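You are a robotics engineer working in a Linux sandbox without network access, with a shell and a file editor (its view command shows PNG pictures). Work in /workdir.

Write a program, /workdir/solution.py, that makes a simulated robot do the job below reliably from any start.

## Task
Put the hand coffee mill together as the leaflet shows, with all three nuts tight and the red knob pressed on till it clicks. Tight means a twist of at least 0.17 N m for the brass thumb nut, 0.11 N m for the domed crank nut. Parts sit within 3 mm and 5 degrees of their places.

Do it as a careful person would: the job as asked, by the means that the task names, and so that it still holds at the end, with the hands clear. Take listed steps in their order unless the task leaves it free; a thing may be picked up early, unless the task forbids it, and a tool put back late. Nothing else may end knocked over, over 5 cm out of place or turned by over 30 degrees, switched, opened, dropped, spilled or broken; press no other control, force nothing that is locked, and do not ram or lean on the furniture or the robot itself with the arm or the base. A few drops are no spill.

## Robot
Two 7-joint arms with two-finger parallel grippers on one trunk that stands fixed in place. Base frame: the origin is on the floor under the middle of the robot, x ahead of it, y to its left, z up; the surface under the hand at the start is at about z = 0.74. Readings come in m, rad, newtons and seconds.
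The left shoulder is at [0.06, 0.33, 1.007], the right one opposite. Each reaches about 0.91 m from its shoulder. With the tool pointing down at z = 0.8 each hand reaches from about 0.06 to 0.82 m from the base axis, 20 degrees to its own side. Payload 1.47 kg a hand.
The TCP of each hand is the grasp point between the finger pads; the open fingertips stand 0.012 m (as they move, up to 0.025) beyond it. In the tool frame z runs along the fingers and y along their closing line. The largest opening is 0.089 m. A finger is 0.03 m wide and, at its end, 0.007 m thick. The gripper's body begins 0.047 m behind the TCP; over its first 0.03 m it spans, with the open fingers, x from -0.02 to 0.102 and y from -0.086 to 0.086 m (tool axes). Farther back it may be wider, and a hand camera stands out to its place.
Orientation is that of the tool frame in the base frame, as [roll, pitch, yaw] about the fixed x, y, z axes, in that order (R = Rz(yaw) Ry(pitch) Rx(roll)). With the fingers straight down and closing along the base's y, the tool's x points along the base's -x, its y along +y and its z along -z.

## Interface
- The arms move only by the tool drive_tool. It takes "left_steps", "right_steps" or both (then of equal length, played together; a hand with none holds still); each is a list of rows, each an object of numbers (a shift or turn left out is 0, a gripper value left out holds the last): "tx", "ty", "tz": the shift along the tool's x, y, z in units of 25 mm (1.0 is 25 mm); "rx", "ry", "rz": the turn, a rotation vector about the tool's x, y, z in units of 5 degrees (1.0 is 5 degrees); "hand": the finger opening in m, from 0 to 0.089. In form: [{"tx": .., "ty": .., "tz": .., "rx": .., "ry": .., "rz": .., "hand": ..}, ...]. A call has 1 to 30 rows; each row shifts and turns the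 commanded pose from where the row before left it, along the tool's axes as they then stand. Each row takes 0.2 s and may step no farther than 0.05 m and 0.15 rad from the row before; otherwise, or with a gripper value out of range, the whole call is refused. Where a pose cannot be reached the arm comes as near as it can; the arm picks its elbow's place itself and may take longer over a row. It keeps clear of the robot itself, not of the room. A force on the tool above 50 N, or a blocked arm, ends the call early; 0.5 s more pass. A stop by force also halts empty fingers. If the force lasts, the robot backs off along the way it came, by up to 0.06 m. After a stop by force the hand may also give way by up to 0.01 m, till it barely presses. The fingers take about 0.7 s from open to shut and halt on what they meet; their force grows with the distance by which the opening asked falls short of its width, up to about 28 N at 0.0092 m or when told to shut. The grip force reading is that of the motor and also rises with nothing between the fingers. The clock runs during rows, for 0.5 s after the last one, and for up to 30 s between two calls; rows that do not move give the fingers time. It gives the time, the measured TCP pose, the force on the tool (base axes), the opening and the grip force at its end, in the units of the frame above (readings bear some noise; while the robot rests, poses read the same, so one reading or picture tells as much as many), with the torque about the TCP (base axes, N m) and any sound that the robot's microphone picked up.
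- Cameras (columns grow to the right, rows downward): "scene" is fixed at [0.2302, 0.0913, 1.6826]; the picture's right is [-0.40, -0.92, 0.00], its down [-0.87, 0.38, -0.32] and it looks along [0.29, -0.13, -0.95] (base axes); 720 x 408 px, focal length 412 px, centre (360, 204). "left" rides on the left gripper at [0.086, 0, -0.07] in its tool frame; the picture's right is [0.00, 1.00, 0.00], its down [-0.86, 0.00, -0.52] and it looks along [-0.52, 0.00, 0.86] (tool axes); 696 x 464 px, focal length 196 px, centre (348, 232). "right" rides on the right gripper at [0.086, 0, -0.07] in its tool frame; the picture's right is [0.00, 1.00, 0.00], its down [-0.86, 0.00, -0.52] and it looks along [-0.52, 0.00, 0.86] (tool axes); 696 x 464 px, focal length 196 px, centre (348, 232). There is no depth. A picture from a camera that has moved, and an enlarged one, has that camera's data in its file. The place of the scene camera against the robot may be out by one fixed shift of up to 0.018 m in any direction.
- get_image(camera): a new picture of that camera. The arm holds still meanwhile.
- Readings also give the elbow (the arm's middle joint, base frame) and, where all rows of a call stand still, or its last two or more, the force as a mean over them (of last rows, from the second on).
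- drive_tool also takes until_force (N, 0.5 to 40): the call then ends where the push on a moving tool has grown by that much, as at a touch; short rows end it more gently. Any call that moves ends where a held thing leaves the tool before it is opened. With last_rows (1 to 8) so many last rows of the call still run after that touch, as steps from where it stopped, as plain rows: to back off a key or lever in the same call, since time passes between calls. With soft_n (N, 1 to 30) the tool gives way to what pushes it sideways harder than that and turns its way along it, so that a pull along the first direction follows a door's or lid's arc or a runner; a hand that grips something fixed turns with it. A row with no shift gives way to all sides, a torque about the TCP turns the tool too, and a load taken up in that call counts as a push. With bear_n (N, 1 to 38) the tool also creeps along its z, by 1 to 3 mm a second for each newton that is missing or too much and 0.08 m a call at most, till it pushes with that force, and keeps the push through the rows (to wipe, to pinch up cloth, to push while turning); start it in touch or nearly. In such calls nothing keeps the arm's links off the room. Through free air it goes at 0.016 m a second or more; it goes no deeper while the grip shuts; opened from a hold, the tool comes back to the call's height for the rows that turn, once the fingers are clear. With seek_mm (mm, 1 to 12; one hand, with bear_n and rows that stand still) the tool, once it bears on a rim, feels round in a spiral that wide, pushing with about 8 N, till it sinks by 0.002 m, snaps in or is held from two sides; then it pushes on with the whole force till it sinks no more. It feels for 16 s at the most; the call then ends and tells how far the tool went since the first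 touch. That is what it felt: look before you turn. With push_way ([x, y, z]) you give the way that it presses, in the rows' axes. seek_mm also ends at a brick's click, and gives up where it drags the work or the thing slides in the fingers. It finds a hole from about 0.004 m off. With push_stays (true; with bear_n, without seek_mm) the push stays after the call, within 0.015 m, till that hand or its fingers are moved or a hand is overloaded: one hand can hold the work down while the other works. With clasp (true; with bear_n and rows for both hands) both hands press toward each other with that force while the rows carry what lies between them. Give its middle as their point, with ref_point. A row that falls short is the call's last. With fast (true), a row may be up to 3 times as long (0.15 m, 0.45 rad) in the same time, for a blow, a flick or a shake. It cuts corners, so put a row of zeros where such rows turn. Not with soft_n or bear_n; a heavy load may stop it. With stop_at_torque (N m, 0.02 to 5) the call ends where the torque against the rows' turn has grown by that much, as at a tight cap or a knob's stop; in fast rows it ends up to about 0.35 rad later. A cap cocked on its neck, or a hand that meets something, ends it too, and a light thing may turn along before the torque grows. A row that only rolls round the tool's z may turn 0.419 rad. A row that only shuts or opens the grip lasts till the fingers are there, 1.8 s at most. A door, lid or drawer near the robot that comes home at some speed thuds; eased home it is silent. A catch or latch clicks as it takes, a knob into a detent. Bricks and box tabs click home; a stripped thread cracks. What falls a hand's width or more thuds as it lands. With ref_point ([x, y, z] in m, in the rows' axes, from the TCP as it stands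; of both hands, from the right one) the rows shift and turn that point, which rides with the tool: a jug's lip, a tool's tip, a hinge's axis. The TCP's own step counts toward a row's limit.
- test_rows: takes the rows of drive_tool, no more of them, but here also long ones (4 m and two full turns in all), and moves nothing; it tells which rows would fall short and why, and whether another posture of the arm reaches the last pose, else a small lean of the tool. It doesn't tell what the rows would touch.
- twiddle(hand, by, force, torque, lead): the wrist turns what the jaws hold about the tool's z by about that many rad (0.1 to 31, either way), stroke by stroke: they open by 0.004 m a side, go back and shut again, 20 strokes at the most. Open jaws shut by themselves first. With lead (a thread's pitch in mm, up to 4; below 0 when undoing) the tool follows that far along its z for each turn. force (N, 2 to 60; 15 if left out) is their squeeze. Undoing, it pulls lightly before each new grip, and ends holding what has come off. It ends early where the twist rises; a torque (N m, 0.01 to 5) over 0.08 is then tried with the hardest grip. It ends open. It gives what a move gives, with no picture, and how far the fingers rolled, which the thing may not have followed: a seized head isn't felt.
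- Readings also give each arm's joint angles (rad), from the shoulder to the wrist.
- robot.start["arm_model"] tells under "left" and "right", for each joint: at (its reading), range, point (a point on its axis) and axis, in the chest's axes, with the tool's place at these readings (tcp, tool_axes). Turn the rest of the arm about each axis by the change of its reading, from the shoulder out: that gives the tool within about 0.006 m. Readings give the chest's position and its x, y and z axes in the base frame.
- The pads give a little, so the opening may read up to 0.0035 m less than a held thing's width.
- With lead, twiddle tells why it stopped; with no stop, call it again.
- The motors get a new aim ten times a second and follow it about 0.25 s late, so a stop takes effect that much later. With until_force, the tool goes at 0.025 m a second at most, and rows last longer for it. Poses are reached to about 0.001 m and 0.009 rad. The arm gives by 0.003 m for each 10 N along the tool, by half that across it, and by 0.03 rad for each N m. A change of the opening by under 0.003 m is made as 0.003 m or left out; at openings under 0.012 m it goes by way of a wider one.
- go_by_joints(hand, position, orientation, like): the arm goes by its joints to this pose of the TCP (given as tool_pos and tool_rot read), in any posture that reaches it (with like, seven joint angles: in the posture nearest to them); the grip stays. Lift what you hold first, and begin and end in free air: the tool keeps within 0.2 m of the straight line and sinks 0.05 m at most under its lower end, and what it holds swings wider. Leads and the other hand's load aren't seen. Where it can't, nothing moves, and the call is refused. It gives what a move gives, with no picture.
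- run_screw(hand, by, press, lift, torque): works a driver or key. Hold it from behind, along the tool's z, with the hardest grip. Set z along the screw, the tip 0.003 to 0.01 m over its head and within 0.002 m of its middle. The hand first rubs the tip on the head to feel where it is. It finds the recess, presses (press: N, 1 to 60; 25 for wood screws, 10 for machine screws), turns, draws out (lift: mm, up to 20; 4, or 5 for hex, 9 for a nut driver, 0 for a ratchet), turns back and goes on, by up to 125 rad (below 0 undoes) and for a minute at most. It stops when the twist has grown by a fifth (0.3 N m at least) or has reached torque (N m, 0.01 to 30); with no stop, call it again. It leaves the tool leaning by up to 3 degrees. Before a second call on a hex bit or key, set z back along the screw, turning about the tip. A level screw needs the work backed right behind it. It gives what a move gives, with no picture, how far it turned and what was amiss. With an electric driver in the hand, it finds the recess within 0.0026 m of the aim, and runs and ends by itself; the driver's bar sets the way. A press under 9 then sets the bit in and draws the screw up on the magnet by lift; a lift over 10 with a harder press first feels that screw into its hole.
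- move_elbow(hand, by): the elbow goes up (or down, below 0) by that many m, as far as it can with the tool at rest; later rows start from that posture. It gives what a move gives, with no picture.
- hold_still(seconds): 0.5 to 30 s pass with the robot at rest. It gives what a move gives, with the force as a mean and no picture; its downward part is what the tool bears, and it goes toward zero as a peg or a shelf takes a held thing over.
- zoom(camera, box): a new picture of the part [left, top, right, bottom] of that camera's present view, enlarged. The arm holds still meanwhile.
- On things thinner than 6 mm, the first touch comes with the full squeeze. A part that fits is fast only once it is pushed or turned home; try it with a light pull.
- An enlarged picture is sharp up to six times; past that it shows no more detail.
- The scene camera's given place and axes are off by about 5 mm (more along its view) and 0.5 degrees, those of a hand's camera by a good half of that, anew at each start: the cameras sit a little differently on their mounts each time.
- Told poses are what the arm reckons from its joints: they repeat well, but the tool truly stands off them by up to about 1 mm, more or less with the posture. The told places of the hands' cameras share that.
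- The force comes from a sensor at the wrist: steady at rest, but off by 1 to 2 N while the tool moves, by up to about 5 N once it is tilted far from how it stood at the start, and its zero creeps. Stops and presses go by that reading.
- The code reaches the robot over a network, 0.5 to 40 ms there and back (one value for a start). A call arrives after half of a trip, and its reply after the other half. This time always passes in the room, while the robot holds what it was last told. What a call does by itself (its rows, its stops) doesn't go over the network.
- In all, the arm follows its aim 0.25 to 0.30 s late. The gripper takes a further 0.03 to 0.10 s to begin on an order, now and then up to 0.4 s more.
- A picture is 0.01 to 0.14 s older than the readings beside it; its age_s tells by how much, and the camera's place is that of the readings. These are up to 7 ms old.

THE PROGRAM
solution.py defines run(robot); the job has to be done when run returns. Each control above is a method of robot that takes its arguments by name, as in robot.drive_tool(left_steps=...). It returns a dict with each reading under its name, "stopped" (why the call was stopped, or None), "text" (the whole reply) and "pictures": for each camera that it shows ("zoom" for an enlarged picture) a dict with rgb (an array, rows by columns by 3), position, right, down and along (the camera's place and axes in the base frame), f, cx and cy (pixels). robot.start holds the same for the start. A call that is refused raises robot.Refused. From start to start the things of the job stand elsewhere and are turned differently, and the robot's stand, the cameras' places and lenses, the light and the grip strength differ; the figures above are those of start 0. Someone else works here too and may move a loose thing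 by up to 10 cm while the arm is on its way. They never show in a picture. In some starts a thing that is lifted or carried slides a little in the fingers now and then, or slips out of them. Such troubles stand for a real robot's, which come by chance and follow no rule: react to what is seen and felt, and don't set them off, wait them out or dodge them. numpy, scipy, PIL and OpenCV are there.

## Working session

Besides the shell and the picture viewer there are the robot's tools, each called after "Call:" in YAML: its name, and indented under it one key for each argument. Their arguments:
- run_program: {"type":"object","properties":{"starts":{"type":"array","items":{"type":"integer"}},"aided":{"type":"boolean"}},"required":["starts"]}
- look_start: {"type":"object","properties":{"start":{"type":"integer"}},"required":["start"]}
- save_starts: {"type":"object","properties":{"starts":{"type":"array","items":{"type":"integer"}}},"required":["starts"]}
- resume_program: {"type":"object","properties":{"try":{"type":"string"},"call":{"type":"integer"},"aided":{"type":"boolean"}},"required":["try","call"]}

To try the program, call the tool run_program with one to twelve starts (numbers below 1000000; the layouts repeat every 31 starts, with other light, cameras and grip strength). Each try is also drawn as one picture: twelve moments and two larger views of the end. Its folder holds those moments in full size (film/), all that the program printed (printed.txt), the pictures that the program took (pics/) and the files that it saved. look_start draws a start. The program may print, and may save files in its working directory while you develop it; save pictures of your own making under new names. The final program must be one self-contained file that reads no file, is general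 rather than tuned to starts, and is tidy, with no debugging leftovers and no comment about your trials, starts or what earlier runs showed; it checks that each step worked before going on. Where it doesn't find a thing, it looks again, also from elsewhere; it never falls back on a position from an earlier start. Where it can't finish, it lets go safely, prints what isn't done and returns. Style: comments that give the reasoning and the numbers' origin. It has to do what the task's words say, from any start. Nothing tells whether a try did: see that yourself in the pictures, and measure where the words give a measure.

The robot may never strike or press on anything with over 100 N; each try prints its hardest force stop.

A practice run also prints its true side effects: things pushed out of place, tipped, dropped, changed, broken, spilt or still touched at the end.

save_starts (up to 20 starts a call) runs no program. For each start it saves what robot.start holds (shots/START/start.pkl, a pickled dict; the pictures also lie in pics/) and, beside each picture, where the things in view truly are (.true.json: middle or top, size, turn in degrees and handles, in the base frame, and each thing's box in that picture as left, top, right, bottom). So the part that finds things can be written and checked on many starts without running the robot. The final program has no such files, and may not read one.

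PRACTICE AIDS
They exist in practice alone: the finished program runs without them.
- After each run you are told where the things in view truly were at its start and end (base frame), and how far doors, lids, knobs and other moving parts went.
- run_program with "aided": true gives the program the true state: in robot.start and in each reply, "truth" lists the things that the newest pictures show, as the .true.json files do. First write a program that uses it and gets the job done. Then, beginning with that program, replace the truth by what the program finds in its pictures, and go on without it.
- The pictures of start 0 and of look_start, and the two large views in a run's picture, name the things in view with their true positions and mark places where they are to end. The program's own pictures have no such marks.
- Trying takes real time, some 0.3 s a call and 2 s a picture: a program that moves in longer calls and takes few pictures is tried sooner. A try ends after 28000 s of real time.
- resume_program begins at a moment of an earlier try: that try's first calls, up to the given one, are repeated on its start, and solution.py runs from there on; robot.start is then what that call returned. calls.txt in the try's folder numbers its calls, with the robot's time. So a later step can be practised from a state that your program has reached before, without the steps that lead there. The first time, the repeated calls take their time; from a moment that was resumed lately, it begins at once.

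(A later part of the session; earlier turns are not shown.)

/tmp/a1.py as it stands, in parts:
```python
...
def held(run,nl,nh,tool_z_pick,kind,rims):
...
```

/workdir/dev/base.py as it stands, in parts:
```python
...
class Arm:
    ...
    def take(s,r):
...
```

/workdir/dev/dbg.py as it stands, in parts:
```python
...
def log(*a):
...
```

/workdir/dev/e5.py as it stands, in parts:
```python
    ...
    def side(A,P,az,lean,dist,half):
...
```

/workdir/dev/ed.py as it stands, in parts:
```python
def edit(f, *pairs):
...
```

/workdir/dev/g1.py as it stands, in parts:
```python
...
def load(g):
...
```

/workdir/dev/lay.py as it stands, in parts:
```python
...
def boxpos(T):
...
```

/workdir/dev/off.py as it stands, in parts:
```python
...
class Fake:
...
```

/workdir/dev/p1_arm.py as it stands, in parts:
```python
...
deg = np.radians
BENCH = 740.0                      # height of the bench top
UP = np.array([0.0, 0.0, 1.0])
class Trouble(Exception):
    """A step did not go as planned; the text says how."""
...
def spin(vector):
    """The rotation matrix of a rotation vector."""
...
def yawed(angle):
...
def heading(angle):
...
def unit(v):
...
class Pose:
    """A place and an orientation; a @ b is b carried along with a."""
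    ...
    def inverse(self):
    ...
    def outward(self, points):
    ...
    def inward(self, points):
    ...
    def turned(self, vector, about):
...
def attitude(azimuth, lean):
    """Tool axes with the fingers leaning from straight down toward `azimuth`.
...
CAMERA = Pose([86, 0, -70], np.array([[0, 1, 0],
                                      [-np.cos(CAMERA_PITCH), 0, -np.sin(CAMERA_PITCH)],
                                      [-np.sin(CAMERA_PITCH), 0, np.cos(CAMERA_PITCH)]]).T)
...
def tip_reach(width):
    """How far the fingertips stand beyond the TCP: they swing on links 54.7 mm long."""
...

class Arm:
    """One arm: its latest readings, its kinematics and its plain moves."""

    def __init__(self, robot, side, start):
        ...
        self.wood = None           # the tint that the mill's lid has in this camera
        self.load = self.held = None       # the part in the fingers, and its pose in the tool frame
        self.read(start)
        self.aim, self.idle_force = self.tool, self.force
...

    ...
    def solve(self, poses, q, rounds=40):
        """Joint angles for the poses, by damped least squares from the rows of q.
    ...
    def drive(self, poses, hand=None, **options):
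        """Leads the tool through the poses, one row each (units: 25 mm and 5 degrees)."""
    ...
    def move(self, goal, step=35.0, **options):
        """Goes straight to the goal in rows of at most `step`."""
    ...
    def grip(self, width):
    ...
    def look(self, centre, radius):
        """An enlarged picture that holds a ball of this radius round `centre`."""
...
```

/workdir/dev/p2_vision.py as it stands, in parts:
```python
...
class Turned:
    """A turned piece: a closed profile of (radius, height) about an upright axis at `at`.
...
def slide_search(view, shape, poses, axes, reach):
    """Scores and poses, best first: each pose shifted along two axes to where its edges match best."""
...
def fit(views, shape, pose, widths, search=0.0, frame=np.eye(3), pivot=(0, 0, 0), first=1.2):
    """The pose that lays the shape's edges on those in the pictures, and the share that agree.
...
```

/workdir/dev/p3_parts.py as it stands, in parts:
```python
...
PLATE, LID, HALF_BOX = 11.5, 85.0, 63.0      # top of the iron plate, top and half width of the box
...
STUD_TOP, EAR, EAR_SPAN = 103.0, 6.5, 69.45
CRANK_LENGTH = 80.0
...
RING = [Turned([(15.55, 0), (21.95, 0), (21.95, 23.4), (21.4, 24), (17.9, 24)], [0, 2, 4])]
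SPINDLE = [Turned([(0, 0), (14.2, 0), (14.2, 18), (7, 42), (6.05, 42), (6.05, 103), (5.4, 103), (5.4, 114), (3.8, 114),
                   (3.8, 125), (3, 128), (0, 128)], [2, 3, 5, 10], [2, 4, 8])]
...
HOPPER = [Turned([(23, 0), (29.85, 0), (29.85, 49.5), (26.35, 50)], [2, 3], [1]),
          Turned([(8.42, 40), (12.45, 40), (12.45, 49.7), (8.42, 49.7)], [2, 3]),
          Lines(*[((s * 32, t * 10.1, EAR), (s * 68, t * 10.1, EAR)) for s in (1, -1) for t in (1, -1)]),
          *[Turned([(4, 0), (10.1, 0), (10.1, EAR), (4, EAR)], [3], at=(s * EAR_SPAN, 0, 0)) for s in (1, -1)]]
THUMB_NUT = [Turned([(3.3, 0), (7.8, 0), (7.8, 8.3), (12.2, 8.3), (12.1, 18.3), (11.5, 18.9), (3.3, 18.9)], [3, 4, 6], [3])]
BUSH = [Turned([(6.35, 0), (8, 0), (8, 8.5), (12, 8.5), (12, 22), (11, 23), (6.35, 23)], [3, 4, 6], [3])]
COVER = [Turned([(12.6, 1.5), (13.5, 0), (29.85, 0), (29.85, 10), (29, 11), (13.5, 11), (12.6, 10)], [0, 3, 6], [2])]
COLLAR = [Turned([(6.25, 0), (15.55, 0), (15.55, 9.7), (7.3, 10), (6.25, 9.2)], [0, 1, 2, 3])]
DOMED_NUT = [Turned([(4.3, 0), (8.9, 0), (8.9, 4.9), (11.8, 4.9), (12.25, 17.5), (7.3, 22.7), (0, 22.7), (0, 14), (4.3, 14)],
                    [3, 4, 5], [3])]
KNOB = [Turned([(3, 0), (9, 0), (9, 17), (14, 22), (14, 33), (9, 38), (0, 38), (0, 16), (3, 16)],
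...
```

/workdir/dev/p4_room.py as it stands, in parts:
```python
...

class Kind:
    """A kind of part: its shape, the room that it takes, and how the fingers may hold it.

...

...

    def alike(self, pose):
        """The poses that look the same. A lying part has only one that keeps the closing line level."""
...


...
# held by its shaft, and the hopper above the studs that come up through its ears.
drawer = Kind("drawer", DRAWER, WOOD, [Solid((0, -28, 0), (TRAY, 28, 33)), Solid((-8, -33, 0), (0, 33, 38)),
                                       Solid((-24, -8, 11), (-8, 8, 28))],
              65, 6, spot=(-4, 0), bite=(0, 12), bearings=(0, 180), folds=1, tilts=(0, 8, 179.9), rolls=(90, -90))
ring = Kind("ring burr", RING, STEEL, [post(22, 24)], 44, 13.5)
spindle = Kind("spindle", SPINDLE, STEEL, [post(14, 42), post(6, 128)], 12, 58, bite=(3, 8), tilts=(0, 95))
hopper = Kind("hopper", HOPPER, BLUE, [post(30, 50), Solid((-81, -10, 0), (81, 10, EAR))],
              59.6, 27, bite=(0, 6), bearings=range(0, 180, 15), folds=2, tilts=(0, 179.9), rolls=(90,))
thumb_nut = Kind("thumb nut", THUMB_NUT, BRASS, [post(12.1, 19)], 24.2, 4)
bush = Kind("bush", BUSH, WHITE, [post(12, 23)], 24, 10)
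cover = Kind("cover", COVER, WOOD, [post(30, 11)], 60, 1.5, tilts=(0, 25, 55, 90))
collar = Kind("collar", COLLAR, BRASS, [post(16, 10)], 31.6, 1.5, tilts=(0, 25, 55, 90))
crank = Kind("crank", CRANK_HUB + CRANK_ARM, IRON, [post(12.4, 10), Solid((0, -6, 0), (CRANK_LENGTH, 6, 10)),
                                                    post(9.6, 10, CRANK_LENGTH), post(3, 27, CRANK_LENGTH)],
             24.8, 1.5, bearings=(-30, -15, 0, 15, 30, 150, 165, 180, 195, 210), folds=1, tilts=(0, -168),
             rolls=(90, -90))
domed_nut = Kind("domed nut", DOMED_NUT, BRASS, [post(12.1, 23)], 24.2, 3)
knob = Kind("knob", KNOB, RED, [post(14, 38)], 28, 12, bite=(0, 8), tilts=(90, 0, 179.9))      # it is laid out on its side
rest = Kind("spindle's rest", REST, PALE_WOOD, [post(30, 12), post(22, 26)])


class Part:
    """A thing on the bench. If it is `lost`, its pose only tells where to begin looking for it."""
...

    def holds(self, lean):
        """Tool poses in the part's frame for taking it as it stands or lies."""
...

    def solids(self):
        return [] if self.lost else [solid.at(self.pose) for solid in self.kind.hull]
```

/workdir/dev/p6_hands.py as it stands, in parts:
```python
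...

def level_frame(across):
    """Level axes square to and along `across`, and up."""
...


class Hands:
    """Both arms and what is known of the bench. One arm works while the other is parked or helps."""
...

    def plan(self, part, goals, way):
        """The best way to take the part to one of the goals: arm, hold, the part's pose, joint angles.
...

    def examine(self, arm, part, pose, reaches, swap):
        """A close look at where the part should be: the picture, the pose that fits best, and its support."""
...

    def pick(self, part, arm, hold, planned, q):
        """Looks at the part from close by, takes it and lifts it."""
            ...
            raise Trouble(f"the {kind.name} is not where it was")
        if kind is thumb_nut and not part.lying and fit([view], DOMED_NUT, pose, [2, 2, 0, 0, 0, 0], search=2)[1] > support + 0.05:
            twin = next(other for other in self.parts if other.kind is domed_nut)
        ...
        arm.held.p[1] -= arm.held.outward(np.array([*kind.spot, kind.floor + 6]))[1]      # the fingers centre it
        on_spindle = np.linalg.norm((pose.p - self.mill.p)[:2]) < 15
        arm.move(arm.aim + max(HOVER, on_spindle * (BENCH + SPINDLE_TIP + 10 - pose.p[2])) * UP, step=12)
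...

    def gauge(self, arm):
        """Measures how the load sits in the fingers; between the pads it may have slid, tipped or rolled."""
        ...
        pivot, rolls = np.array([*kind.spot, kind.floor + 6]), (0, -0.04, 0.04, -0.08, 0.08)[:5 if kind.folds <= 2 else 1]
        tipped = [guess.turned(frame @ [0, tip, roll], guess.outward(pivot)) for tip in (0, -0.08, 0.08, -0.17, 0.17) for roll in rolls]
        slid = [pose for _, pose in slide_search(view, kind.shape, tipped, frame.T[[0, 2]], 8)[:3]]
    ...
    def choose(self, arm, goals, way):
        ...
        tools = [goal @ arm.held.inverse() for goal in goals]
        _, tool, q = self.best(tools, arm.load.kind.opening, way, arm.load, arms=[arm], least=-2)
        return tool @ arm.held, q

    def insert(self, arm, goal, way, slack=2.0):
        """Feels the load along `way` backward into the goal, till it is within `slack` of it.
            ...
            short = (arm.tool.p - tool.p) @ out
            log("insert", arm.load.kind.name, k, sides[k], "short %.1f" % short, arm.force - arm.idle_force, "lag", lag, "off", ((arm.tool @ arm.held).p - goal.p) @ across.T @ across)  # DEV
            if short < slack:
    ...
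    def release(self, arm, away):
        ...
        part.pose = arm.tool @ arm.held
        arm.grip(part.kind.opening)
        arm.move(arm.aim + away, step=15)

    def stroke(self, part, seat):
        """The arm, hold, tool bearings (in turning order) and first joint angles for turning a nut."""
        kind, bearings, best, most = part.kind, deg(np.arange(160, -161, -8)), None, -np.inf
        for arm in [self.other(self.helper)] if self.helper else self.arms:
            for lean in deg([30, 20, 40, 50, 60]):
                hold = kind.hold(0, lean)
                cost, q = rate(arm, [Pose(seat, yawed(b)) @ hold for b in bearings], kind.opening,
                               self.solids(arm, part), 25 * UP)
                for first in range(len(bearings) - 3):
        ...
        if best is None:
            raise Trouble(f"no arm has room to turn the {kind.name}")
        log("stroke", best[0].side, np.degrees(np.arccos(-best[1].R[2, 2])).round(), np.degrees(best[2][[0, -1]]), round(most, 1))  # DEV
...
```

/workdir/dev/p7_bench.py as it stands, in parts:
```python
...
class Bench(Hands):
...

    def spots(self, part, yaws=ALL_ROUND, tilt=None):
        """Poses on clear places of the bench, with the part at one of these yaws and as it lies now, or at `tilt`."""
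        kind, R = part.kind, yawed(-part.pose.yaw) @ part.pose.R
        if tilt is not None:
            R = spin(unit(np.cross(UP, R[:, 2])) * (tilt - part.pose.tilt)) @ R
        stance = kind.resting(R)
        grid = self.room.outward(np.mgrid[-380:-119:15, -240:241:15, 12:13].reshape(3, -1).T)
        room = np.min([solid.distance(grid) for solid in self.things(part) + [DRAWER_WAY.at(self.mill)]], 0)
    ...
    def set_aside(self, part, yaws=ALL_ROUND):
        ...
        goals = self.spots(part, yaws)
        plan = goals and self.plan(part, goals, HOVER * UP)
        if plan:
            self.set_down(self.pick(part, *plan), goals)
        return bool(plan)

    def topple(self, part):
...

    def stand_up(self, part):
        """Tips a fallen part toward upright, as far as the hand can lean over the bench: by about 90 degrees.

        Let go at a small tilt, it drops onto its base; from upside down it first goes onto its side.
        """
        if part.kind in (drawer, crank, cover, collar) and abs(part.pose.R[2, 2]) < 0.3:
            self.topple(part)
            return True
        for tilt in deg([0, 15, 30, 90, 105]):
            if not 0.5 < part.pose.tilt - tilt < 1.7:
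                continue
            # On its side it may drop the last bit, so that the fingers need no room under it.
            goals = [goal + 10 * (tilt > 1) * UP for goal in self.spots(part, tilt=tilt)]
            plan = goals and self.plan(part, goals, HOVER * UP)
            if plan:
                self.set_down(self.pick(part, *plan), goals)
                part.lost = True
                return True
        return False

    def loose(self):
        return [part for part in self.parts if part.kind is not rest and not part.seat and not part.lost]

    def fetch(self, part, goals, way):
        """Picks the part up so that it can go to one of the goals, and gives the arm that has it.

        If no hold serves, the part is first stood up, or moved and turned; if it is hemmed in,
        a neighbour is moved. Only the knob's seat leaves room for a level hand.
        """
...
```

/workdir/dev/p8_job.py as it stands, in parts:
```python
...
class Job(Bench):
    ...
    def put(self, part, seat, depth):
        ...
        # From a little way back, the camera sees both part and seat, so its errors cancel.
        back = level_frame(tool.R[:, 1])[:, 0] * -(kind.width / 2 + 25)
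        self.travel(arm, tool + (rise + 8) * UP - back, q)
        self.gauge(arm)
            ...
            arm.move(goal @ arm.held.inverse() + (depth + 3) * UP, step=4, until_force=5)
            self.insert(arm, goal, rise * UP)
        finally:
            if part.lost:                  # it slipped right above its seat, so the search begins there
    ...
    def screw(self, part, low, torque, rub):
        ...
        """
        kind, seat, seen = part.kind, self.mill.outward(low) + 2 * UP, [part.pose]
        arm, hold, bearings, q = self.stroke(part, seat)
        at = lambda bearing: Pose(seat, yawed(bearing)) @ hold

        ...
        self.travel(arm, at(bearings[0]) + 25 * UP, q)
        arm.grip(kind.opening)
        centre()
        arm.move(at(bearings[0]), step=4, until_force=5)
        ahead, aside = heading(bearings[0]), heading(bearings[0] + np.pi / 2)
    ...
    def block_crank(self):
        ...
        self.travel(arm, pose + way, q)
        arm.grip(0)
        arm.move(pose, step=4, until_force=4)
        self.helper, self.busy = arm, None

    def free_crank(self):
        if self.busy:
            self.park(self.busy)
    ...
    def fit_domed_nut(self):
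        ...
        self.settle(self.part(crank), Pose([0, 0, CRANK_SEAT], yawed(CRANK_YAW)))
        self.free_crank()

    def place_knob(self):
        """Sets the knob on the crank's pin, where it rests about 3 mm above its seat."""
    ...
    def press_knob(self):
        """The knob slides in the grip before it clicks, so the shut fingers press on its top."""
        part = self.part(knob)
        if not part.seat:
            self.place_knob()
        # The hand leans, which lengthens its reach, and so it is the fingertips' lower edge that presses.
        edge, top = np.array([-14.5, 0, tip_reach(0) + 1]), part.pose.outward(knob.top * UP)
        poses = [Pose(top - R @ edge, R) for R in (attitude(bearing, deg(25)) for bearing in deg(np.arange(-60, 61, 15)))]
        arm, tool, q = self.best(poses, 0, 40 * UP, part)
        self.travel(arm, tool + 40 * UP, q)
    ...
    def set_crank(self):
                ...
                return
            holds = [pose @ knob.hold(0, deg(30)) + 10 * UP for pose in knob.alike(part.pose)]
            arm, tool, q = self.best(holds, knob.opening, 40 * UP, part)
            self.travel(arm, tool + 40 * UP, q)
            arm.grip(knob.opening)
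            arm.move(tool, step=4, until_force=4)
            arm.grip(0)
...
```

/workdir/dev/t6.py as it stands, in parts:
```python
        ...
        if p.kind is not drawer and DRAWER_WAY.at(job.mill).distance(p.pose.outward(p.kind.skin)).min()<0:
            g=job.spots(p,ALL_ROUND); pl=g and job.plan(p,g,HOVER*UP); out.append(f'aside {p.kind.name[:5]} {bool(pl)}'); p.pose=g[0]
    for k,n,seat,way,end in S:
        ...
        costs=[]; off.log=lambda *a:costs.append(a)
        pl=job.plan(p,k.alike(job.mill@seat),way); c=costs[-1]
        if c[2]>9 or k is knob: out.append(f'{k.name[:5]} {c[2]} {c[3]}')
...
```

```bash
cd /workdir; mkdir -p dev/old/v048; cp dev/p*.py dev/dbg.py dev/truth.py dev/old/v048/; cat > /tmp/e.py <<'EOF'
from ed import edit
edit('p1_arm.py',
("""        self.load = self.held = None       # the part in the fingers, and its pose in the tool frame
""", """        self.load = self.grasp = self.held = None      # the part in the fingers, their grasp, its pose in the tool frame
"""))
edit('p3_parts.py',
("""BUSH = [""", """BORE = [Turned([(0, 18), (3.3, 18), (3.3, 18.9), (0, 18.9)], [2])]       # the mouth of the thumb nut's thread
BUSH = ["""))
edit('p4_room.py',
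(("class Kind:", "    def alike(self, pose):"), '''class Grasp:
    """A way to hold a part, in the part's frame.

    The fingers close to `width` on the upright line through `spot`, which runs `bite` = (across, back)
    from the pad's tip. The tips reach down to the height `floor`, or from below up to `roof`.
    `bearings` are the directions that the tool may have (degrees).
    """

    def __init__(self, width, floor, roof, spot=(0, 0), bite=(-5, 5), bearings=(0,)):
        self.width, self.floor, self.roof, self.bite, self.bearings = width, floor, roof, bite, deg(bearings)
        self.opening, self.pivot = width + 10, np.array([*spot, floor + 6])

    def hold(self, bearing, lean, from_below=False):
        """The tool's pose in the part's frame."""
        R, tip = attitude(bearing, lean), tip_reach(self.width)
        corners = [(R @ [x, 0, tip + 1])[2] for x in (-15.5, 15.5)]
        across = np.copysign(self.bite[0], self.bite[0] * np.sin(2 * lean))
        p = self.pivot - R @ [across, 0, tip - self.bite[1]]
        p[2] = self.roof - max(corners) if from_below else self.floor - min(corners)
        return Pose(p, R)


class Kind:
    """A kind of part: its shape, its colour, the room that it takes, and its grasps, of which the first fits it.

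    `folds` is the number of turned positions that look and serve alike. It may come to rest
    tipped about its y by one of `tilts`, or about its x by one of `rolls` (degrees).
    """

    def __init__(self, name, shape, tint, hull, *grasps, folds=48, tilts=(0, 25, 90, 155, 179.9), rolls=()):
        self.name, self.shape, self.tint, self.hull, self.grasps, self.folds = name, shape, tint, hull, grasps, folds
        self.skin = np.vstack([solid.skin() for solid in hull])
        low, high = self.skin.min(0), self.skin.max(0)
        self.middle, self.top = (low + high) / 2, high[2]
        self.radius = np.linalg.norm(self.skin - self.middle, axis=1).max()
        points = np.random.default_rng(0).uniform(low, high, (5000, 3))
        self.flesh = points[np.any([piece.holds(points) for piece in shape], 0)][:200]     # where its colour shows
        self.stances = [self.resting(spin(deg(turn))) for turn in [(0, -tilt, 0) for tilt in tilts] + [(roll, 0, 0) for roll in rolls]]

    def resting(self, R):
        """The pose with these axes that touches the bench, with the middle above the origin."""
        return Pose([*-(R @ self.middle)[:2], BENCH - (self.skin @ R[2]).min()], R)

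'''),
(("drawer = Kind(", "rest = Kind("), '''drawer = Kind("drawer", DRAWER, WOOD,
              [Solid((0, -28, 0), (TRAY, 28, 33)), Solid((-8, -33, 0), (0, 33, 38)), Solid((-24, -8, 11), (-8, 8, 28))],
              Grasp(65, 6, 28, (-4, 0), (0, 12), (0, 180)), Grasp(56, 10, 23, (52, 0), (0, 12), (0, 180)),
              folds=1, tilts=(0, 8, 90, 179.9), rolls=(90, -90))
ring = Kind("ring burr", RING, STEEL, [post(22, 24)], Grasp(44, 13.5, 18))
spindle = Kind("spindle", SPINDLE, STEEL, [post(14, 42), post(6, 128)],
               Grasp(12, 58, 100, bite=(3, 8)), Grasp(28.4, 1.5, 20), tilts=(0, 95))
hopper = Kind("hopper", HOPPER, BLUE, [post(30, 50), Solid((-81, -10, 0), (81, 10, EAR))],
              Grasp(59.6, 27, 26, bite=(0, 6), bearings=range(0, 180, 15)), folds=2, tilts=(0, 179.9), rolls=(90,))
thumb_nut = Kind("thumb nut", THUMB_NUT, BRASS, [post(12.1, 19)], Grasp(24.2, 4, 17.5))
bush = Kind("bush", BUSH, WHITE, [post(12, 23)], Grasp(24, 10, 21.5))
cover = Kind("cover", COVER, WOOD, [post(30, 11)], Grasp(60, 1.5, 9.5), tilts=(0, 25, 55, 90))
collar = Kind("collar", COLLAR, BRASS, [post(16, 10)], Grasp(31.6, 1.5, 8.5), tilts=(0, 25, 55, 90))
crank = Kind("crank", CRANK_HUB + CRANK_ARM, IRON,
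             [post(12.4, 10), Solid((0, -6, 0), (CRANK_LENGTH, 6, 10)), post(9.6, 10, CRANK_LENGTH), post(3, 27, CRANK_LENGTH)],
             Grasp(24.8, 1.5, 9.5, bearings=(-30, -15, 0, 15, 30, 150, 165, 180, 195, 210)),
             Grasp(12, 1.5, 14, (42, 0), (0, 5), (0, 180)), Grasp(19.1, 1.5, 14, (CRANK_LENGTH, 0), bearings=(0, 180)),
             folds=1, tilts=(0, -168), rolls=(90, -90))
domed_nut = Kind("domed nut", DOMED_NUT, BRASS, [post(12.1, 23)], Grasp(24.2, 3, 21.5))
knob = Kind("knob", KNOB, RED, [post(14, 38)], Grasp(28, 12, 36.5, bite=(0, 8)), tilts=(90, 0, 179.9))     # it is laid out on its side
'''),
(("    def holds(self, lean):", "    def solids(self):"), '''    def holds(self, grasp, lean):
        """Tool poses in the part's frame for taking it as it stands or lies."""
        bearings, holds = grasp.bearings, []
        if not self.lying:
            return [grasp.hold(bearing, lean) for bearing in bearings]
        if self.pose.tilt < 2.6:           # on its side: the closing line must be level, and the fingers point down
            x, y, _ = -np.sign(lean) * self.pose.R[2]
            bearings = [np.arctan2(y, x)] if self.kind.folds > 1 else [b for b in bearings if heading(b) @ unit([x, y, 0]) > 0.96]
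        ground = max(BENCH, self.pose.outward(self.kind.skin)[:, 2].min())
        for bearing in bearings:
            tool = self.pose @ grasp.hold(bearing, lean, from_below=self.pose.tilt > 2.6)
            low = tool.outward([[x, 0, tip_reach(grasp.width) + 1] for x in (-15.5, 15.5)])[:, 2].min()
            holds.append(self.pose.inverse() @ (tool + max(ground + 1.5 - low, 0) * UP))
        hand = hand_points(grasp.opening)[0]
        return [hold for hold in holds if min(solid.distance(hold.outward(hand)).min() for solid in self.kind.hull) > 1]

'''))
edit('p6_hands.py',
(("def level_frame(across):", "class Hands:"), '''def grip_frame(tool, pose):
    """Axes of a held part: square to the closing line, along that, and along the part's own upright."""
    ahead = unit(np.cross(tool.R[:, 1], pose.R[:, 2]))
    return np.array([ahead, tool.R[:, 1], np.cross(ahead, tool.R[:, 1])]).T


'''),
(("    def plan(self, part, goals, way):", "    def examine("), '''    def plan(self, part, goals, way, grasps, *but):
        """The best way to take the part to one of the goals: arm, grasp, hold, the part's pose, joint angles.

        None if no hold serves both for picking it up and for putting it there.
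        """
        starts, best, least = part.kind.alike(part.pose), None, np.inf
        for rank, lean in enumerate(LEANS_LYING if part.lying else LEANS):
            for grasp, arm in product(grasps, self.arms):
                holds = [hold for hold in part.holds(grasp, lean)          # the camera has to stay above the fingertips
                         if min(((pose @ hold).R @ CAMERA.p)[2] for pose in (part.pose, goals[0])) > 15]
                if not holds:
                    continue
                solids = self.solids(arm, part, *but)
                up, q = rate(arm, [pose @ hold for hold in holds for pose in starts], grasp.opening, solids, HOVER * UP)
                up, q = up.reshape(len(holds), -1), q.reshape(len(holds), -1, 7)
                for i in np.flatnonzero(np.isfinite(up).any(1)):
                    down = rate(arm, [goal @ holds[i] for goal in goals], grasp.opening, solids, way)[0]
                    cost = up[i].min() + down.min() + 0.7 * rank
                    if cost < least:
                        best, least = (arm, grasp, holds[i], starts[up[i].argmin()], q[i, up[i].argmin()]), cost
            if least < 7 + 3 * rank:
                break
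        log("plan", part.kind.name, round(least, 1), best and (best[0].side, best[1].width, round(np.degrees(np.arccos(-best[2].R[2, 2]))), round(np.degrees((best[3] @ best[2]).yaw))))  # DEV
        return best

'''),
("""    def pick(self, part, arm, hold, planned, q):""", """    def pick(self, part, arm, grasp, hold, planned, q):"""),
("""        arm.grip(kind.opening)
        view, pose, support = self.examine(""", """        arm.grip(grasp.opening)
        view, pose, support = self.examine("""),
("""fit([view], DOMED_NUT, pose, [2, 2, 0, 0, 0, 0], search=2)[1] > support + 0.05:""",
 """slide_search(view, BORE, [pose], np.eye(3)[:2], 1.5)[0][0] < 0.45:"""),
(("        arm.grip(0)\n        if not -4.5", "        on_spindle ="), '''        self.close_on(part, arm, grasp)
'''),
(("    def gauge(self, arm):", "        tipped = ["), '''    def close_on(self, part, arm, grasp):
        arm.grip(0)
        if not -4.5 < arm.width - grasp.width < 2.5:
            arm.grip(grasp.opening)
            raise Trouble(f"the fingers did not close on the {part.kind.name}")
        part.lost, arm.load, arm.grasp, arm.held = False, part, grasp, arm.tool.inverse() @ part.pose
        arm.held.p[1] -= arm.held.outward(grasp.pivot)[1]          # the fingers centre it

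    def gauge(self, arm):
        """Measures how the load sits in the fingers; between the pads it may have slid, tipped or rolled."""
        kind, guess, pivot = arm.load.kind, arm.tool @ arm.held, arm.grasp.pivot
        view, frame = arm.look(guess.outward(kind.middle), kind.radius + 12), grip_frame(arm.tool, guess)
        rolls = (0, -0.04, 0.04, -0.08, 0.08)[:5 if kind.folds <= 2 else 1]
'''),
("""self.best(tools, arm.load.kind.opening, way,""", """self.best(tools, arm.grasp.opening, way,"""),
(("    def insert(self, arm, goal, way, slack=2.0):", "            if k:\n"), '''    def insert(self, arm, goal, way, slack):
        """Feels the load along `way` backward into the goal, till it is within `slack` of it.

        Where it catches on a rim, it is lifted off and tried a little to each side; the hopper is also
        twisted, so that its ears find the studs. Pushes stay light, since the mill slides at about 5 N.
        """
        tool, out, across = goal @ arm.held.inverse(), unit(way), np.linalg.svd(way[None])[2][1:]
        tries = [(r * heading(a)[:2] @ across, 0) for r, n in ((0, 2), (0.9, 6), (1.9, 8)) for a in np.arange(n) * 2 * np.pi / n]
        tries[2:2] = [(0, twist) for twist in (0.02, -0.02, 0.04, -0.04) if arm.load.kind is hopper]
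        least, k = np.inf, 0
        while k < len(tries):
            beside, height = tool.turned(tries[k][1] * out, goal.p) + tries[k][0], (arm.aim.p - tool.p) @ out
'''),
("""k, sides[k], "short""", """k, *tries[k], "short"""),
("""        arm.grip(part.kind.opening)
        arm.move(arm.aim + away, step=15)
""", """        arm.grip(arm.grasp.opening)
        arm.move(arm.aim + away, step=15)
"""),
("""        kind, bearings, best, most = part.kind, deg(np.arange(160, -161, -8)), None, -np.inf
""", """        grasp, bearings, best, most = part.kind.grasps[0], deg(np.arange(160, -161, -8)), None, -np.inf
"""),
("""                hold = kind.hold(0, lean)
                cost, q = rate(arm, [Pose(seat, yawed(b)) @ hold for b in bearings], kind.opening,
""", """                hold = grasp.hold(0, lean)
                cost, q = rate(arm, [Pose(seat, yawed(b)) @ hold for b in bearings], grasp.opening,
"""),
("""room to turn the {kind.name}")""", """room to turn the {part.kind.name}")"""),
("""    def stroke(self, part, seat):""", '''    def counter_holds(self, kind, grasp, hold):
        """Holds from above, the roomiest first, by which a second hand can take a part that has this hold on it."""
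        first, giver = kind.grasps[0], [solid.at(hold) for solid in hand_solids(grasp.opening)]
        bearings = first.bearings[:, None] + np.arange(0, 2 * np.pi, 2 * np.pi / min(kind.folds, 12))
        holds = [first.hold(bearing, lean) for lean in LEANS[:2] for bearing in bearings.ravel()]
        hand = hand_points(first.opening)[0]
        hand = np.vstack([hand, hand - 25 * UP])           # on its way in as well
        room = np.array([min(solid.distance(other.outward(hand)).min() for solid in giver) for other in holds])
        return [holds[k] for k in np.argsort(-room, kind="stable")[:8] if room[k] > 5]

    def hand_over(self, giver):
        """Passes the load to the other hand, which takes it from its upper side, and gives that arm."""
        part, taker, grasp = giver.load, self.other(giver), giver.load.kind.grasps[0]
        holds = self.counter_holds(part.kind, giver.grasp, giver.held.inverse())
        # They meet high above the bench, each coming from its own side.
        turns = [attitude(-giver.sign * bearing, lean) @ yawed(roll) for bearing, lean, roll in
                 product(deg([45, 75, 105]), deg([40, 60, 80]), deg([0, -45, 45, -90, 90, -135, 135, 180]))]
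        tools = [Pose([440, 0, 1000] - R @ giver.held.outward(part.kind.middle), R) for R in turns]
        cost, q = rate(giver, tools, giver.width, self.solids(giver, part), 0 * UP)
        for k in np.flatnonzero(np.isfinite(cost)):
            takes = [tools[k] @ giver.held @ hold for hold in holds]
            takes = [take for take in takes if take.R[1, 2] * giver.sign > 0.4 and take.R[2, 2] < 0.2]
            cost[k] += rate(taker, takes, grasp.opening, self.things(part), 0 * UP)[0].min() if takes else np.inf
        if np.isinf(cost.min()):
            raise Trouble(f"the hands cannot pass the {part.kind.name}")
        self.travel(giver, tools[cost.argmin()], q[cost.argmin()])
        self.gauge(giver)
        part.pose, self.helper, self.busy = giver.tool @ giver.held, giver, None
        takes = [part.pose @ hold for hold in self.counter_holds(part.kind, giver.grasp, giver.held.inverse()) or holds]
        _, start, q = self.best([take - HOVER * take.R[:, 2] for take in takes], grasp.opening, 0 * UP, part, arms=[taker])
        log("hand over", giver.side, cost.min(), giver.tool.R[:, 2], start.R[:, 2], giver.q, q)  # DEV
        self.travel(taker, start, q)
        try:
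            taker.grip(grasp.opening)
            taker.move(start + HOVER * start.R[:, 2], step=4, until_force=4)
            self.close_on(part, taker, grasp)
        finally:
            if not taker.load:
                taker.move(start, step=10)
        self.release(giver, -HOVER * giver.aim.R[:, 2])
        self.helper, self.busy = taker, None
        self.park(giver)
        self.helper, self.busy = None, taker
        self.gauge(taker)
        return taker

    def stroke(self, part, seat):'''))
edit('p7_bench.py',
(("    def spots(self, part,", "        grid = self.room"), '''    def spots(self, part, yaws=ALL_ROUND, tilt=None):
        """Poses on clear places of the bench, with the part at one of these yaws and as it lies now, or at `tilt`."""
        kind, R = part.kind, yawed(-part.pose.yaw) @ part.pose.R
        if tilt is not None:
            R = spin(unit(np.cross(UP, R[:, 2])) * (tilt - part.pose.tilt)) @ R
        stance = kind.resting(R)
'''),
("""        plan = goals and self.plan(part, goals, HOVER * UP)
        if plan:
            self.set_down(self.pick(part, *plan), goals)
        return bool(plan)
""", """        plan = goals and self.plan(part, goals, HOVER * UP, part.kind.grasps)
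        if plan:
            self.set_down(self.pick(part, *plan), goals)
        return bool(plan)

    def drag(self, part):
        \"\"\"Draws a part that the fingers cannot get round toward the open, under their shut tips.\"\"\"
        kind, solids = part.kind, self.things(part)
        skin = part.pose.outward(kind.skin) + 3 * UP
        room = lambda shift: min(solid.distance(skin + shift).min() for solid in solids)
        ways = [50 * heading(a) for a in deg(np.arange(0, 360, 22.5))]
        worth = lambda way: 5 * min(room(k * way) for k in (0.2, 0.5)) + room(way) + 0.2 * way @ unit([450, 0, BENCH] - part.middle)
        way = max(ways, key=worth)
        # They press over its middle, or else where a grasp has its place. In a hollow part they sink in and hook it.
        poses = []
        for point in [part.middle] + [part.pose.outward(grasp.pivot) for grasp in kind.grasps]:
            above = point + np.arange(80, -20, -1.0)[:, None] * UP
            top = above[np.any([solid.holds(above) for solid in part.solids()], 0).argmax()]
            poses += [fingertip(top, bearing, lean) for lean in deg([20, 35, 50]) for bearing in deg(np.arange(0, 360, 30))]
        arm, pose, q = self.best(poses, 0, HOVER * UP + way, part, extra=np.arange(len(poses)) // 36 * 3)
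        log("drag", kind.name, way, pose.p)  # DEV
        self.travel(arm, pose + HOVER * UP + way, q)
        arm.grip(0)
        part.lost = True
        arm.move(pose + 12 * UP, step=5, until_force=4)
        arm.move(arm.aim - 40 * UP, step=2, until_force=2)
        arm.drive([arm.aim + k * way for k in np.linspace(0, 1, 20)], bear_n=4, push_way=(-UP @ arm.aim.R).tolist())
        arm.move(arm.aim + HOVER * UP, step=10)
        part.pose = part.pose + way
"""),
(("    def stand_up(self, part):", "    def loose(self):"), '''    def stand_up(self, part):
        """Brings a fallen part upright, or nearer to that. Tells whether there was a way.

        Over the bench one hand can lean by about 90 degrees. For more, the part goes to the other hand;
        one that is too small for two hands is first laid on its side.
        """
        kind, pose = part.kind, part.pose
        if kind in (cover, collar) and pose.tilt > 1.3 or kind.folds == 1 and abs(pose.R[2, 1]) > 0.9:
            self.topple(part)
            return True
        for tilt in (0, deg(15), None, deg(30), deg(90), deg(105)):        # let go at a small tilt, it drops onto its base
            if tilt is None:
                for grasp in kind.grasps[::-1]:
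                    plan = self.plan(part, [pose], HOVER * UP, [grasp])
                    if plan and self.counter_holds(kind, grasp, plan[2]):
                        self.set_down(self.hand_over(self.pick(part, *plan)), self.spots(part, tilt=0))
                        return True
            elif 0.3 < pose.tilt - tilt < 1.7:
                # On its side it may drop the last bit, so that the fingers need no room under it.
                goals = [goal + 10 * (tilt > 1) * UP for goal in self.spots(part, tilt=tilt)]
                plan = goals and self.plan(part, goals, HOVER * UP, kind.grasps)
                if plan:
                    self.set_down(self.pick(part, *plan), goals)
                    part.lost = True
                    return True
        return False

'''),
(("        If no hold serves, the part is first stood up", None), '''        If no hold serves, the part is first stood up, or moved and turned. If it is hemmed in, a loose
        neighbour is moved, or it is dragged away from a fixed one. Only the knob's seat leaves room for a level hand.
        """
        kind = part.kind
        for _ in range(8):
            self.search_all()
            plan = (kind is knob or not part.lying) and self.plan(part, goals, way, kind.grasps[:1])
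            if plan:
                return self.pick(part, *plan)
            if part.lying and part.pose.tilt > 2 * (kind is knob) and self.stand_up(part):
                continue
            if self.set_aside(part, ALL_ROUND if kind.folds > 2 or part.lying else goals[0].yaw + deg([0, -45, 45])):
                continue
            near = sorted((other for other in self.loose() if other is not part),
                          key=lambda other: np.linalg.norm(other.middle - part.middle))
            if not (self.plan(part, [part.pose], HOVER * UP, kind.grasps, *near) and any(map(self.set_aside, near[:3]))):
                self.drag(part)
        raise Trouble(f"the fingers cannot get at the {kind.name}")
'''))
edit('p1_arm.py',
("""class Arm:
""", '''def fingertip(point, bearing, lean):
    """The pose of the leaning tool that has the lower edge of its shut fingertips at the point."""
    R = attitude(bearing, lean)
    return Pose(point - R @ [-14.5, 0, tip_reach(0) + 1], R)


class Arm:
'''))
edit('p8_job.py',
("""        back = level_frame(tool.R[:, 1])[:, 0] * -(kind.width / 2 + 25)
""", """        back = grip_frame(tool, goal)[:, 0] * -(arm.grasp.width / 2 + 25)
"""),
("""            self.insert(arm, goal, rise * UP)
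""", """            self.insert(arm, goal, rise * UP, slack=min(depth / 3, 4.5))       # it may have slid in the fingers
"""),
("""        kind, seat, seen = part.kind, self.mill.outward(low) + 2 * UP, [part.pose]
""", """        kind, seat, seen = part.kind, self.mill.outward(low) + 2 * UP, [part.pose]
        opening = kind.grasps[0].opening
"""),
("""        arm.grip(kind.opening)
        centre()""", """        arm.grip(opening)
        centre()"""),
("""        arm.grip(kind.opening)
        arm.move(arm.aim + 40 * UP, step=10)
        # A camera""", """        arm.grip(opening)
        arm.move(arm.aim + 40 * UP, step=10)
        # A camera"""),
(("        # The hand leans, which lengthens", "        arm, tool, q = self.best(poses, 0, 40"), """        top = part.pose.outward(knob.top * UP)
        poses = [fingertip(top, bearing, deg(25)) for bearing in deg(np.arange(-60, 61, 15))]     # a leaning hand reaches farther
"""),
("""        part = self.part(knob)
        for _ in range(4):""", """        part, grasp = self.part(knob), knob.grasps[0]
        for _ in range(4):"""),
("""pose @ knob.hold(0, deg(30))""", """pose @ grasp.hold(0, deg(30))"""),
("""self.best(holds, knob.opening, 40""", """self.best(holds, grasp.opening, 40"""),
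("""            arm.grip(knob.opening)
            arm.move(tool, step""", """            arm.grip(grasp.opening)
            arm.move(tool, step"""),
("""            arm.grip(knob.opening)
            arm.move(arm.aim + 40""", """            arm.grip(grasp.opening)
            arm.move(arm.aim + 40"""),
("""    def free_crank(self):
        if self.busy:""", """    def relieve_helper(self):
        if self.busy:"""),
("""        self.free_crank()

    def place_knob""", """        self.relieve_helper()

    def place_knob"""),
("""            self.free_crank()
        if arm and arm.load:
""", """            self.relieve_helper()
        for arm in (arm for arm in self.arms if arm.load):
"""))
EOF
PYTHONPATH=/workdir/dev python3 /tmp/e.py; grep -n "\.opening\|kind\.width\|level_frame\|kind\.hold\|kind\.spot\|kind\.floor" dev/p*.py | grep -v "grasp.opening\|first.opening"; sed -i 's/job.plan(p,g,HOVER\*UP)/job.plan(p,g,HOVER*UP,p.kind.grasps)/g; s/job.plan(p,k.alike(job.mill@seat),way)/job.plan(p,k.alike(job.mill@seat),way,k.grasps[:1])/g' dev/t6.py; cd dev; python3 t6.py 0 5
```

```text
dev/p4_room.py:130:        self.opening, self.pivot = width + 10, np.array([*spot, floor + 6])
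dev/p8_job.py:116:        opening = kind.grasps[0].opening
0 [670. -35.] 31s st left 30.0 [  16. -104.] 8.2 | st right 30.0 [96. 48.] 3.8 | bush 11.3 ('left', 24, 30, -6) | blk 0 st left 30.0 [-16. -96.] 6.2 | knob 4.6 ('right', 28, 80, -11)
5 (670, -35) 29s aside bush True | ring  inf None | (aside None) | ('plan', 'ring burr', np.float64(14.9), ('right', 44, 52, -4)) | st left 30.0 [  16. -104.] 8.2 | st right 30.0 [96. 48.] 3.8 | bush 11.4 ('left', 24, 30, 165) | blk 0 st left 30.0 [-16. -96.] 6.2 | knob 6.9 ('right', 28, 100, -24)
```

```bash
cd /workdir/dev; cat > t12.py <<'EOF'
# offline dry run of fetch for fallen parts
from off import *
import off, lay, traceback
off.log=lambda *a:None
def swing(a,goal,q): a.tool=a.aim=goal; a.q=q
def drive(a,poses,hand=None,**o):
    q,m=a.solve([poses[-1]],[a.q]); a.tool=a.aim=poses[-1]; a.q=q[0]; a.stopped=None
    if hand is not None: a.width=hand
Arm.swing=swing; Arm.drive=drive
class Dry(Job):
    def examine(s,arm,part,pose,reaches,swap): return None,pose,1
    def gauge(s,arm): pass
    def close_on(s,part,arm,grasp):
        arm.width=grasp.width; part.lost,arm.load,arm.grasp,arm.held=False,part,grasp,arm.tool.inverse()@part.pose
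    def pick(s,part,arm,grasp,hold,planned,q):
        s.travel(arm,planned@hold+HOVER*UP,q); arm.move(planned@hold); part.pose=planned; s.close_on(part,arm,grasp); arm.move(arm.aim+HOVER*UP); s.tr.append(f'pick:{part.kind.name[:4]}{grasp.width:.0f}'); return arm
    def search_all(s):
        for p in s.parts:
            if p.lost:
                t=p.pose.tilt; R=p.pose.R
                if t<0.6 or s.top: R=yawed(p.pose.yaw)
                elif t<2.2 and p.kind.folds>2: R=spin(unit(np.cross(UP,R[:,2]))*(np.pi/2-t))@R
                s.top=False; p.pose=p.kind.resting(R)+p.middle*[1,1,0]; p.lost=False; rest_on(s,p)
    def topple(s,p): Job.topple(s,p); s.top=True; s.tr.append('topple')
    def drag(s,p): s.tr.append('drag'); Job.drag(s,p)
    def hand_over(s,g): s.tr.append('HAND'); return Job.hand_over(s,g)
def rest_on(job,p):
    for dz in (0,PLATE,LID):
        q=p.pose+dz*UP
        if min(x.distance(q.outward(p.kind.skin)+0.6*UP).min() for x in job.things(p))>0.3: p.pose=q; return True
    return False
seats={drawer:(Pose([-87,0,13]),np.array([-74,0,5.]))}
for k,x,y,z,w,d in [(ring,0,0,73,0,13),(spindle,0,0,56,0,41),(hopper,0,0,85,-45,99),(thumb_nut,-49.4,49.4,96.5,0,7),(bush,0,0,126,0,58),(cover,0,0,135,0,49),(collar,0,0,149,0,35),(crank,0,0,159.5,-50,25),(domed_nut,0,0,179,0,6),(knob,0,-80,169.5,0,26)]:
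    seats[k]=(Pose([x,y,z],yawed(deg(w))),(d+9)*UP)
def case(seed,names):
    rng=np.random.default_rng(seed); s=[0,1,2,3,4,6,7,8][seed%8]
    T=lay.things(s); job=Dry(Fake(s)); job.mill=job.room=Pose([*lay.boxpos(T),BENCH]); job.parts=[true_part(t) for t in T if t['name'] in NAMES]
    job.parts.append(Part(rest,job.part(spindle).pose-12*UP)); job.tr=[]; job.top=False
    kind=[k for k in seats if k.name[:4]==names[seed%len(names)]][0]
    for k,(seat,_) in seats.items():
        if k is kind: break
        for n,p in enumerate([p for p in job.parts if p.kind is k]): job.settle(p,Pose([-63,0,11.5]) if k is drawer else Pose(seat.p*[1-2*n,1-2*n,1],yawed(deg(-90)) if k is crank else seat.R))
    p=job.part(kind); st=[x for x in kind.stances if not 0.1<abs(x.R[2,2])<0.97 and not 0.1<x.tilt<1]
    for a in job.arms: job.park(a)
    while True:
        x=st[rng.integers(len(st))]; p.pose=Pose(job.mill.p*[1,1,0]+[rng.uniform(-220,90),rng.uniform(-170,170),0],yawed(rng.uniform(0,7)))@x
        if rest_on(job,p) and (p.pose.outward(kind.skin)[:,2].min()<BENCH+5 or job.over_mill(p.middle+0.8*(p.middle-job.mill.p)*0)): break
    where=job.mill.inward(p.middle).round(); tilt=np.degrees(p.pose.tilt); t0=time.time()
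    try: job.fetch(p,kind.alike(job.mill@seats[kind][0]),seats[kind][1]); r='ok'
    except Trouble as e: r='FAIL '+str(e)
    except Exception: r='CRASH '+traceback.format_exc()[-400:]
    print(seed,kind.name[:6],where,'tilt %.0f'%tilt,' '.join(job.tr),r,'%.0fs'%(time.time()-t0),flush=True); return job
if __name__=='__main__':
    for seed in range(int(sys.argv[1]),int(sys.argv[2])): case(seed,sys.argv[3].split(','))
EOF
export OMP_NUM_THREADS=1; (timeout 500 python3 t12.py 0 21 cran,draw,hopp > /tmp/a.txt 2>&1 &  timeout 500 python3 t12.py 21 42 cran,draw,ring > /tmp/b.txt 2>&1; wait); cat /tmp/a.txt /tmp/b.txt
```

```text
0 crank [-136. -156.   12.] tilt 90 topple pick:cran25 ok 1s
1 drawer [-53. -58. 104.] tilt 180 pick:draw56 HAND pick:draw65 ok 6s
2 hopper [-127.  107.   30.] tilt 90 pick:hopp60 HAND pick:hopp60 ok 10s
3 crank [-147.  102.   12.] tilt 90 topple pick:cran25 ok 2s
4 drawer [-61. 162.  33.] tilt 90 topple pick:draw65 ok 1s
5 hopper [-203.  -40.   30.] tilt 90 pick:hopp60 pick:hopp60 ok 5s
6 crank [  -9. -128.   12.] tilt 90 topple pick:cran25 ok 1s
7 drawer [-127.  127.   33.] tilt 90 topple pick:draw65 ok 1s
8 hopper [ 50. -37. 110.] tilt 0 pick:hopp60 ok 1s
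9 crank [-131.   35.   22.] tilt 168 pick:cran19 HAND pick:cran25 ok 7s
10 drawer [-156.  112.   33.] tilt 90 topple pick:draw65 ok 2s
11 hopper [-174.  146.   25.] tilt 0 pick:hopp60 ok 2s
12 crank [-112.  -92.   22.] tilt 168 pick:cran19 HAND pick:cran25 ok 7s
13 drawer [-196.  152.   33.] tilt 90 topple pick:thum24 pick:draw56 pick:draw65 ok 9s
14 hopper [-75.  25. 110.] tilt 0 pick:hopp60 ok 2s
15 crank [-78. 162.  22.] tilt 168 pick:cran19 HAND pick:cran25 ok 8s
16 drawer [-46. -31. 118.] tilt 90 topple pick:draw65 ok 1s
17 hopper [-170.   20.   30.] tilt 90 pick:hopp60 pick:hopp60 ok 4s
18 crank [ 81.  22. 107.] tilt 168 pick:cran25 pick:cran12 pick:cran25 ok 13s
19 drawer [ 67. -77. 104.] tilt 180 pick:draw56 HAND pick:draw65 ok 6s
20 hopper [ -77. -129.   30.] tilt 90 pick:hopp60 pick:hopp60 ok 7s
21 crank [-24. 163.  12.] tilt 90 topple pick:cran25 ok 2s
22 drawer [-78. 166.  56.] tilt 90 pick:draw56 pick:draw65 ok 3s
23 ring b [  2. -10.  97.] tilt 0 pick:ring44 ok 3s
24 crank [-93. 151.  14.] tilt 0 pick:cran25 ok 1s
25 drawer [ 64. -50. 118.] tilt 90  FAIL no hand has room at [728. -40. 909.] 0s
26 ring b [-147. -147.   12.] tilt 180 pick:ring44 HAND pick:ring44 ok 11s
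27 crank [-123. -129.   14.] tilt 0 pick:cran25 ok 2s
28 drawer [-204.  -58.   33.] tilt 90 topple pick:draw65 ok 1s
29 ring b [-63.   7.  97.] tilt 180 pick:ring44 HAND pick:ring44 ok 10s
30 crank [ -87. -139.   14.] tilt 0 pick:cran25 ok 1s
31 drawer [-23.  32. 118.] tilt 90  FAIL no hand has room at [693.  30. 909.] 0s
32 ring b [-43. -42.  97.] tilt 180 pick:ring44 HAND pick:ring44 ok 10s
33 crank [-44. 139.  12.] tilt 90  FAIL no hand has room at [669. 112. 782.] 0s
34 drawer [-12.  43. 118.] tilt 90 topple pick:draw65 ok 1s
35 ring b [-78. 148.  12.] tilt 0 pick:ring44 ok 3s
36 crank [-97. 134.  22.] tilt 168 pick:cran19 HAND pick:cran25 ok 8s
37 drawer [-96. 168.  19.] tilt 0 pick:draw56 pick:draw65 ok 2s
38 ring b [-57. -36. 107.] tilt 90 pick:ring44 pick:ring44 ok 6s
39 crank [72. 56. 97.] tilt 90  FAIL no hand has room at [731.  62. 867.] 0s
40 drawer [-56.  14. 104.] tilt 180 pick:draw56 HAND pick:draw65 ok 6s
41 ring b [ 43. -51.  97.] tilt 180 pick:ring44 pick:ring44 pick:ring44 ok 14s
```

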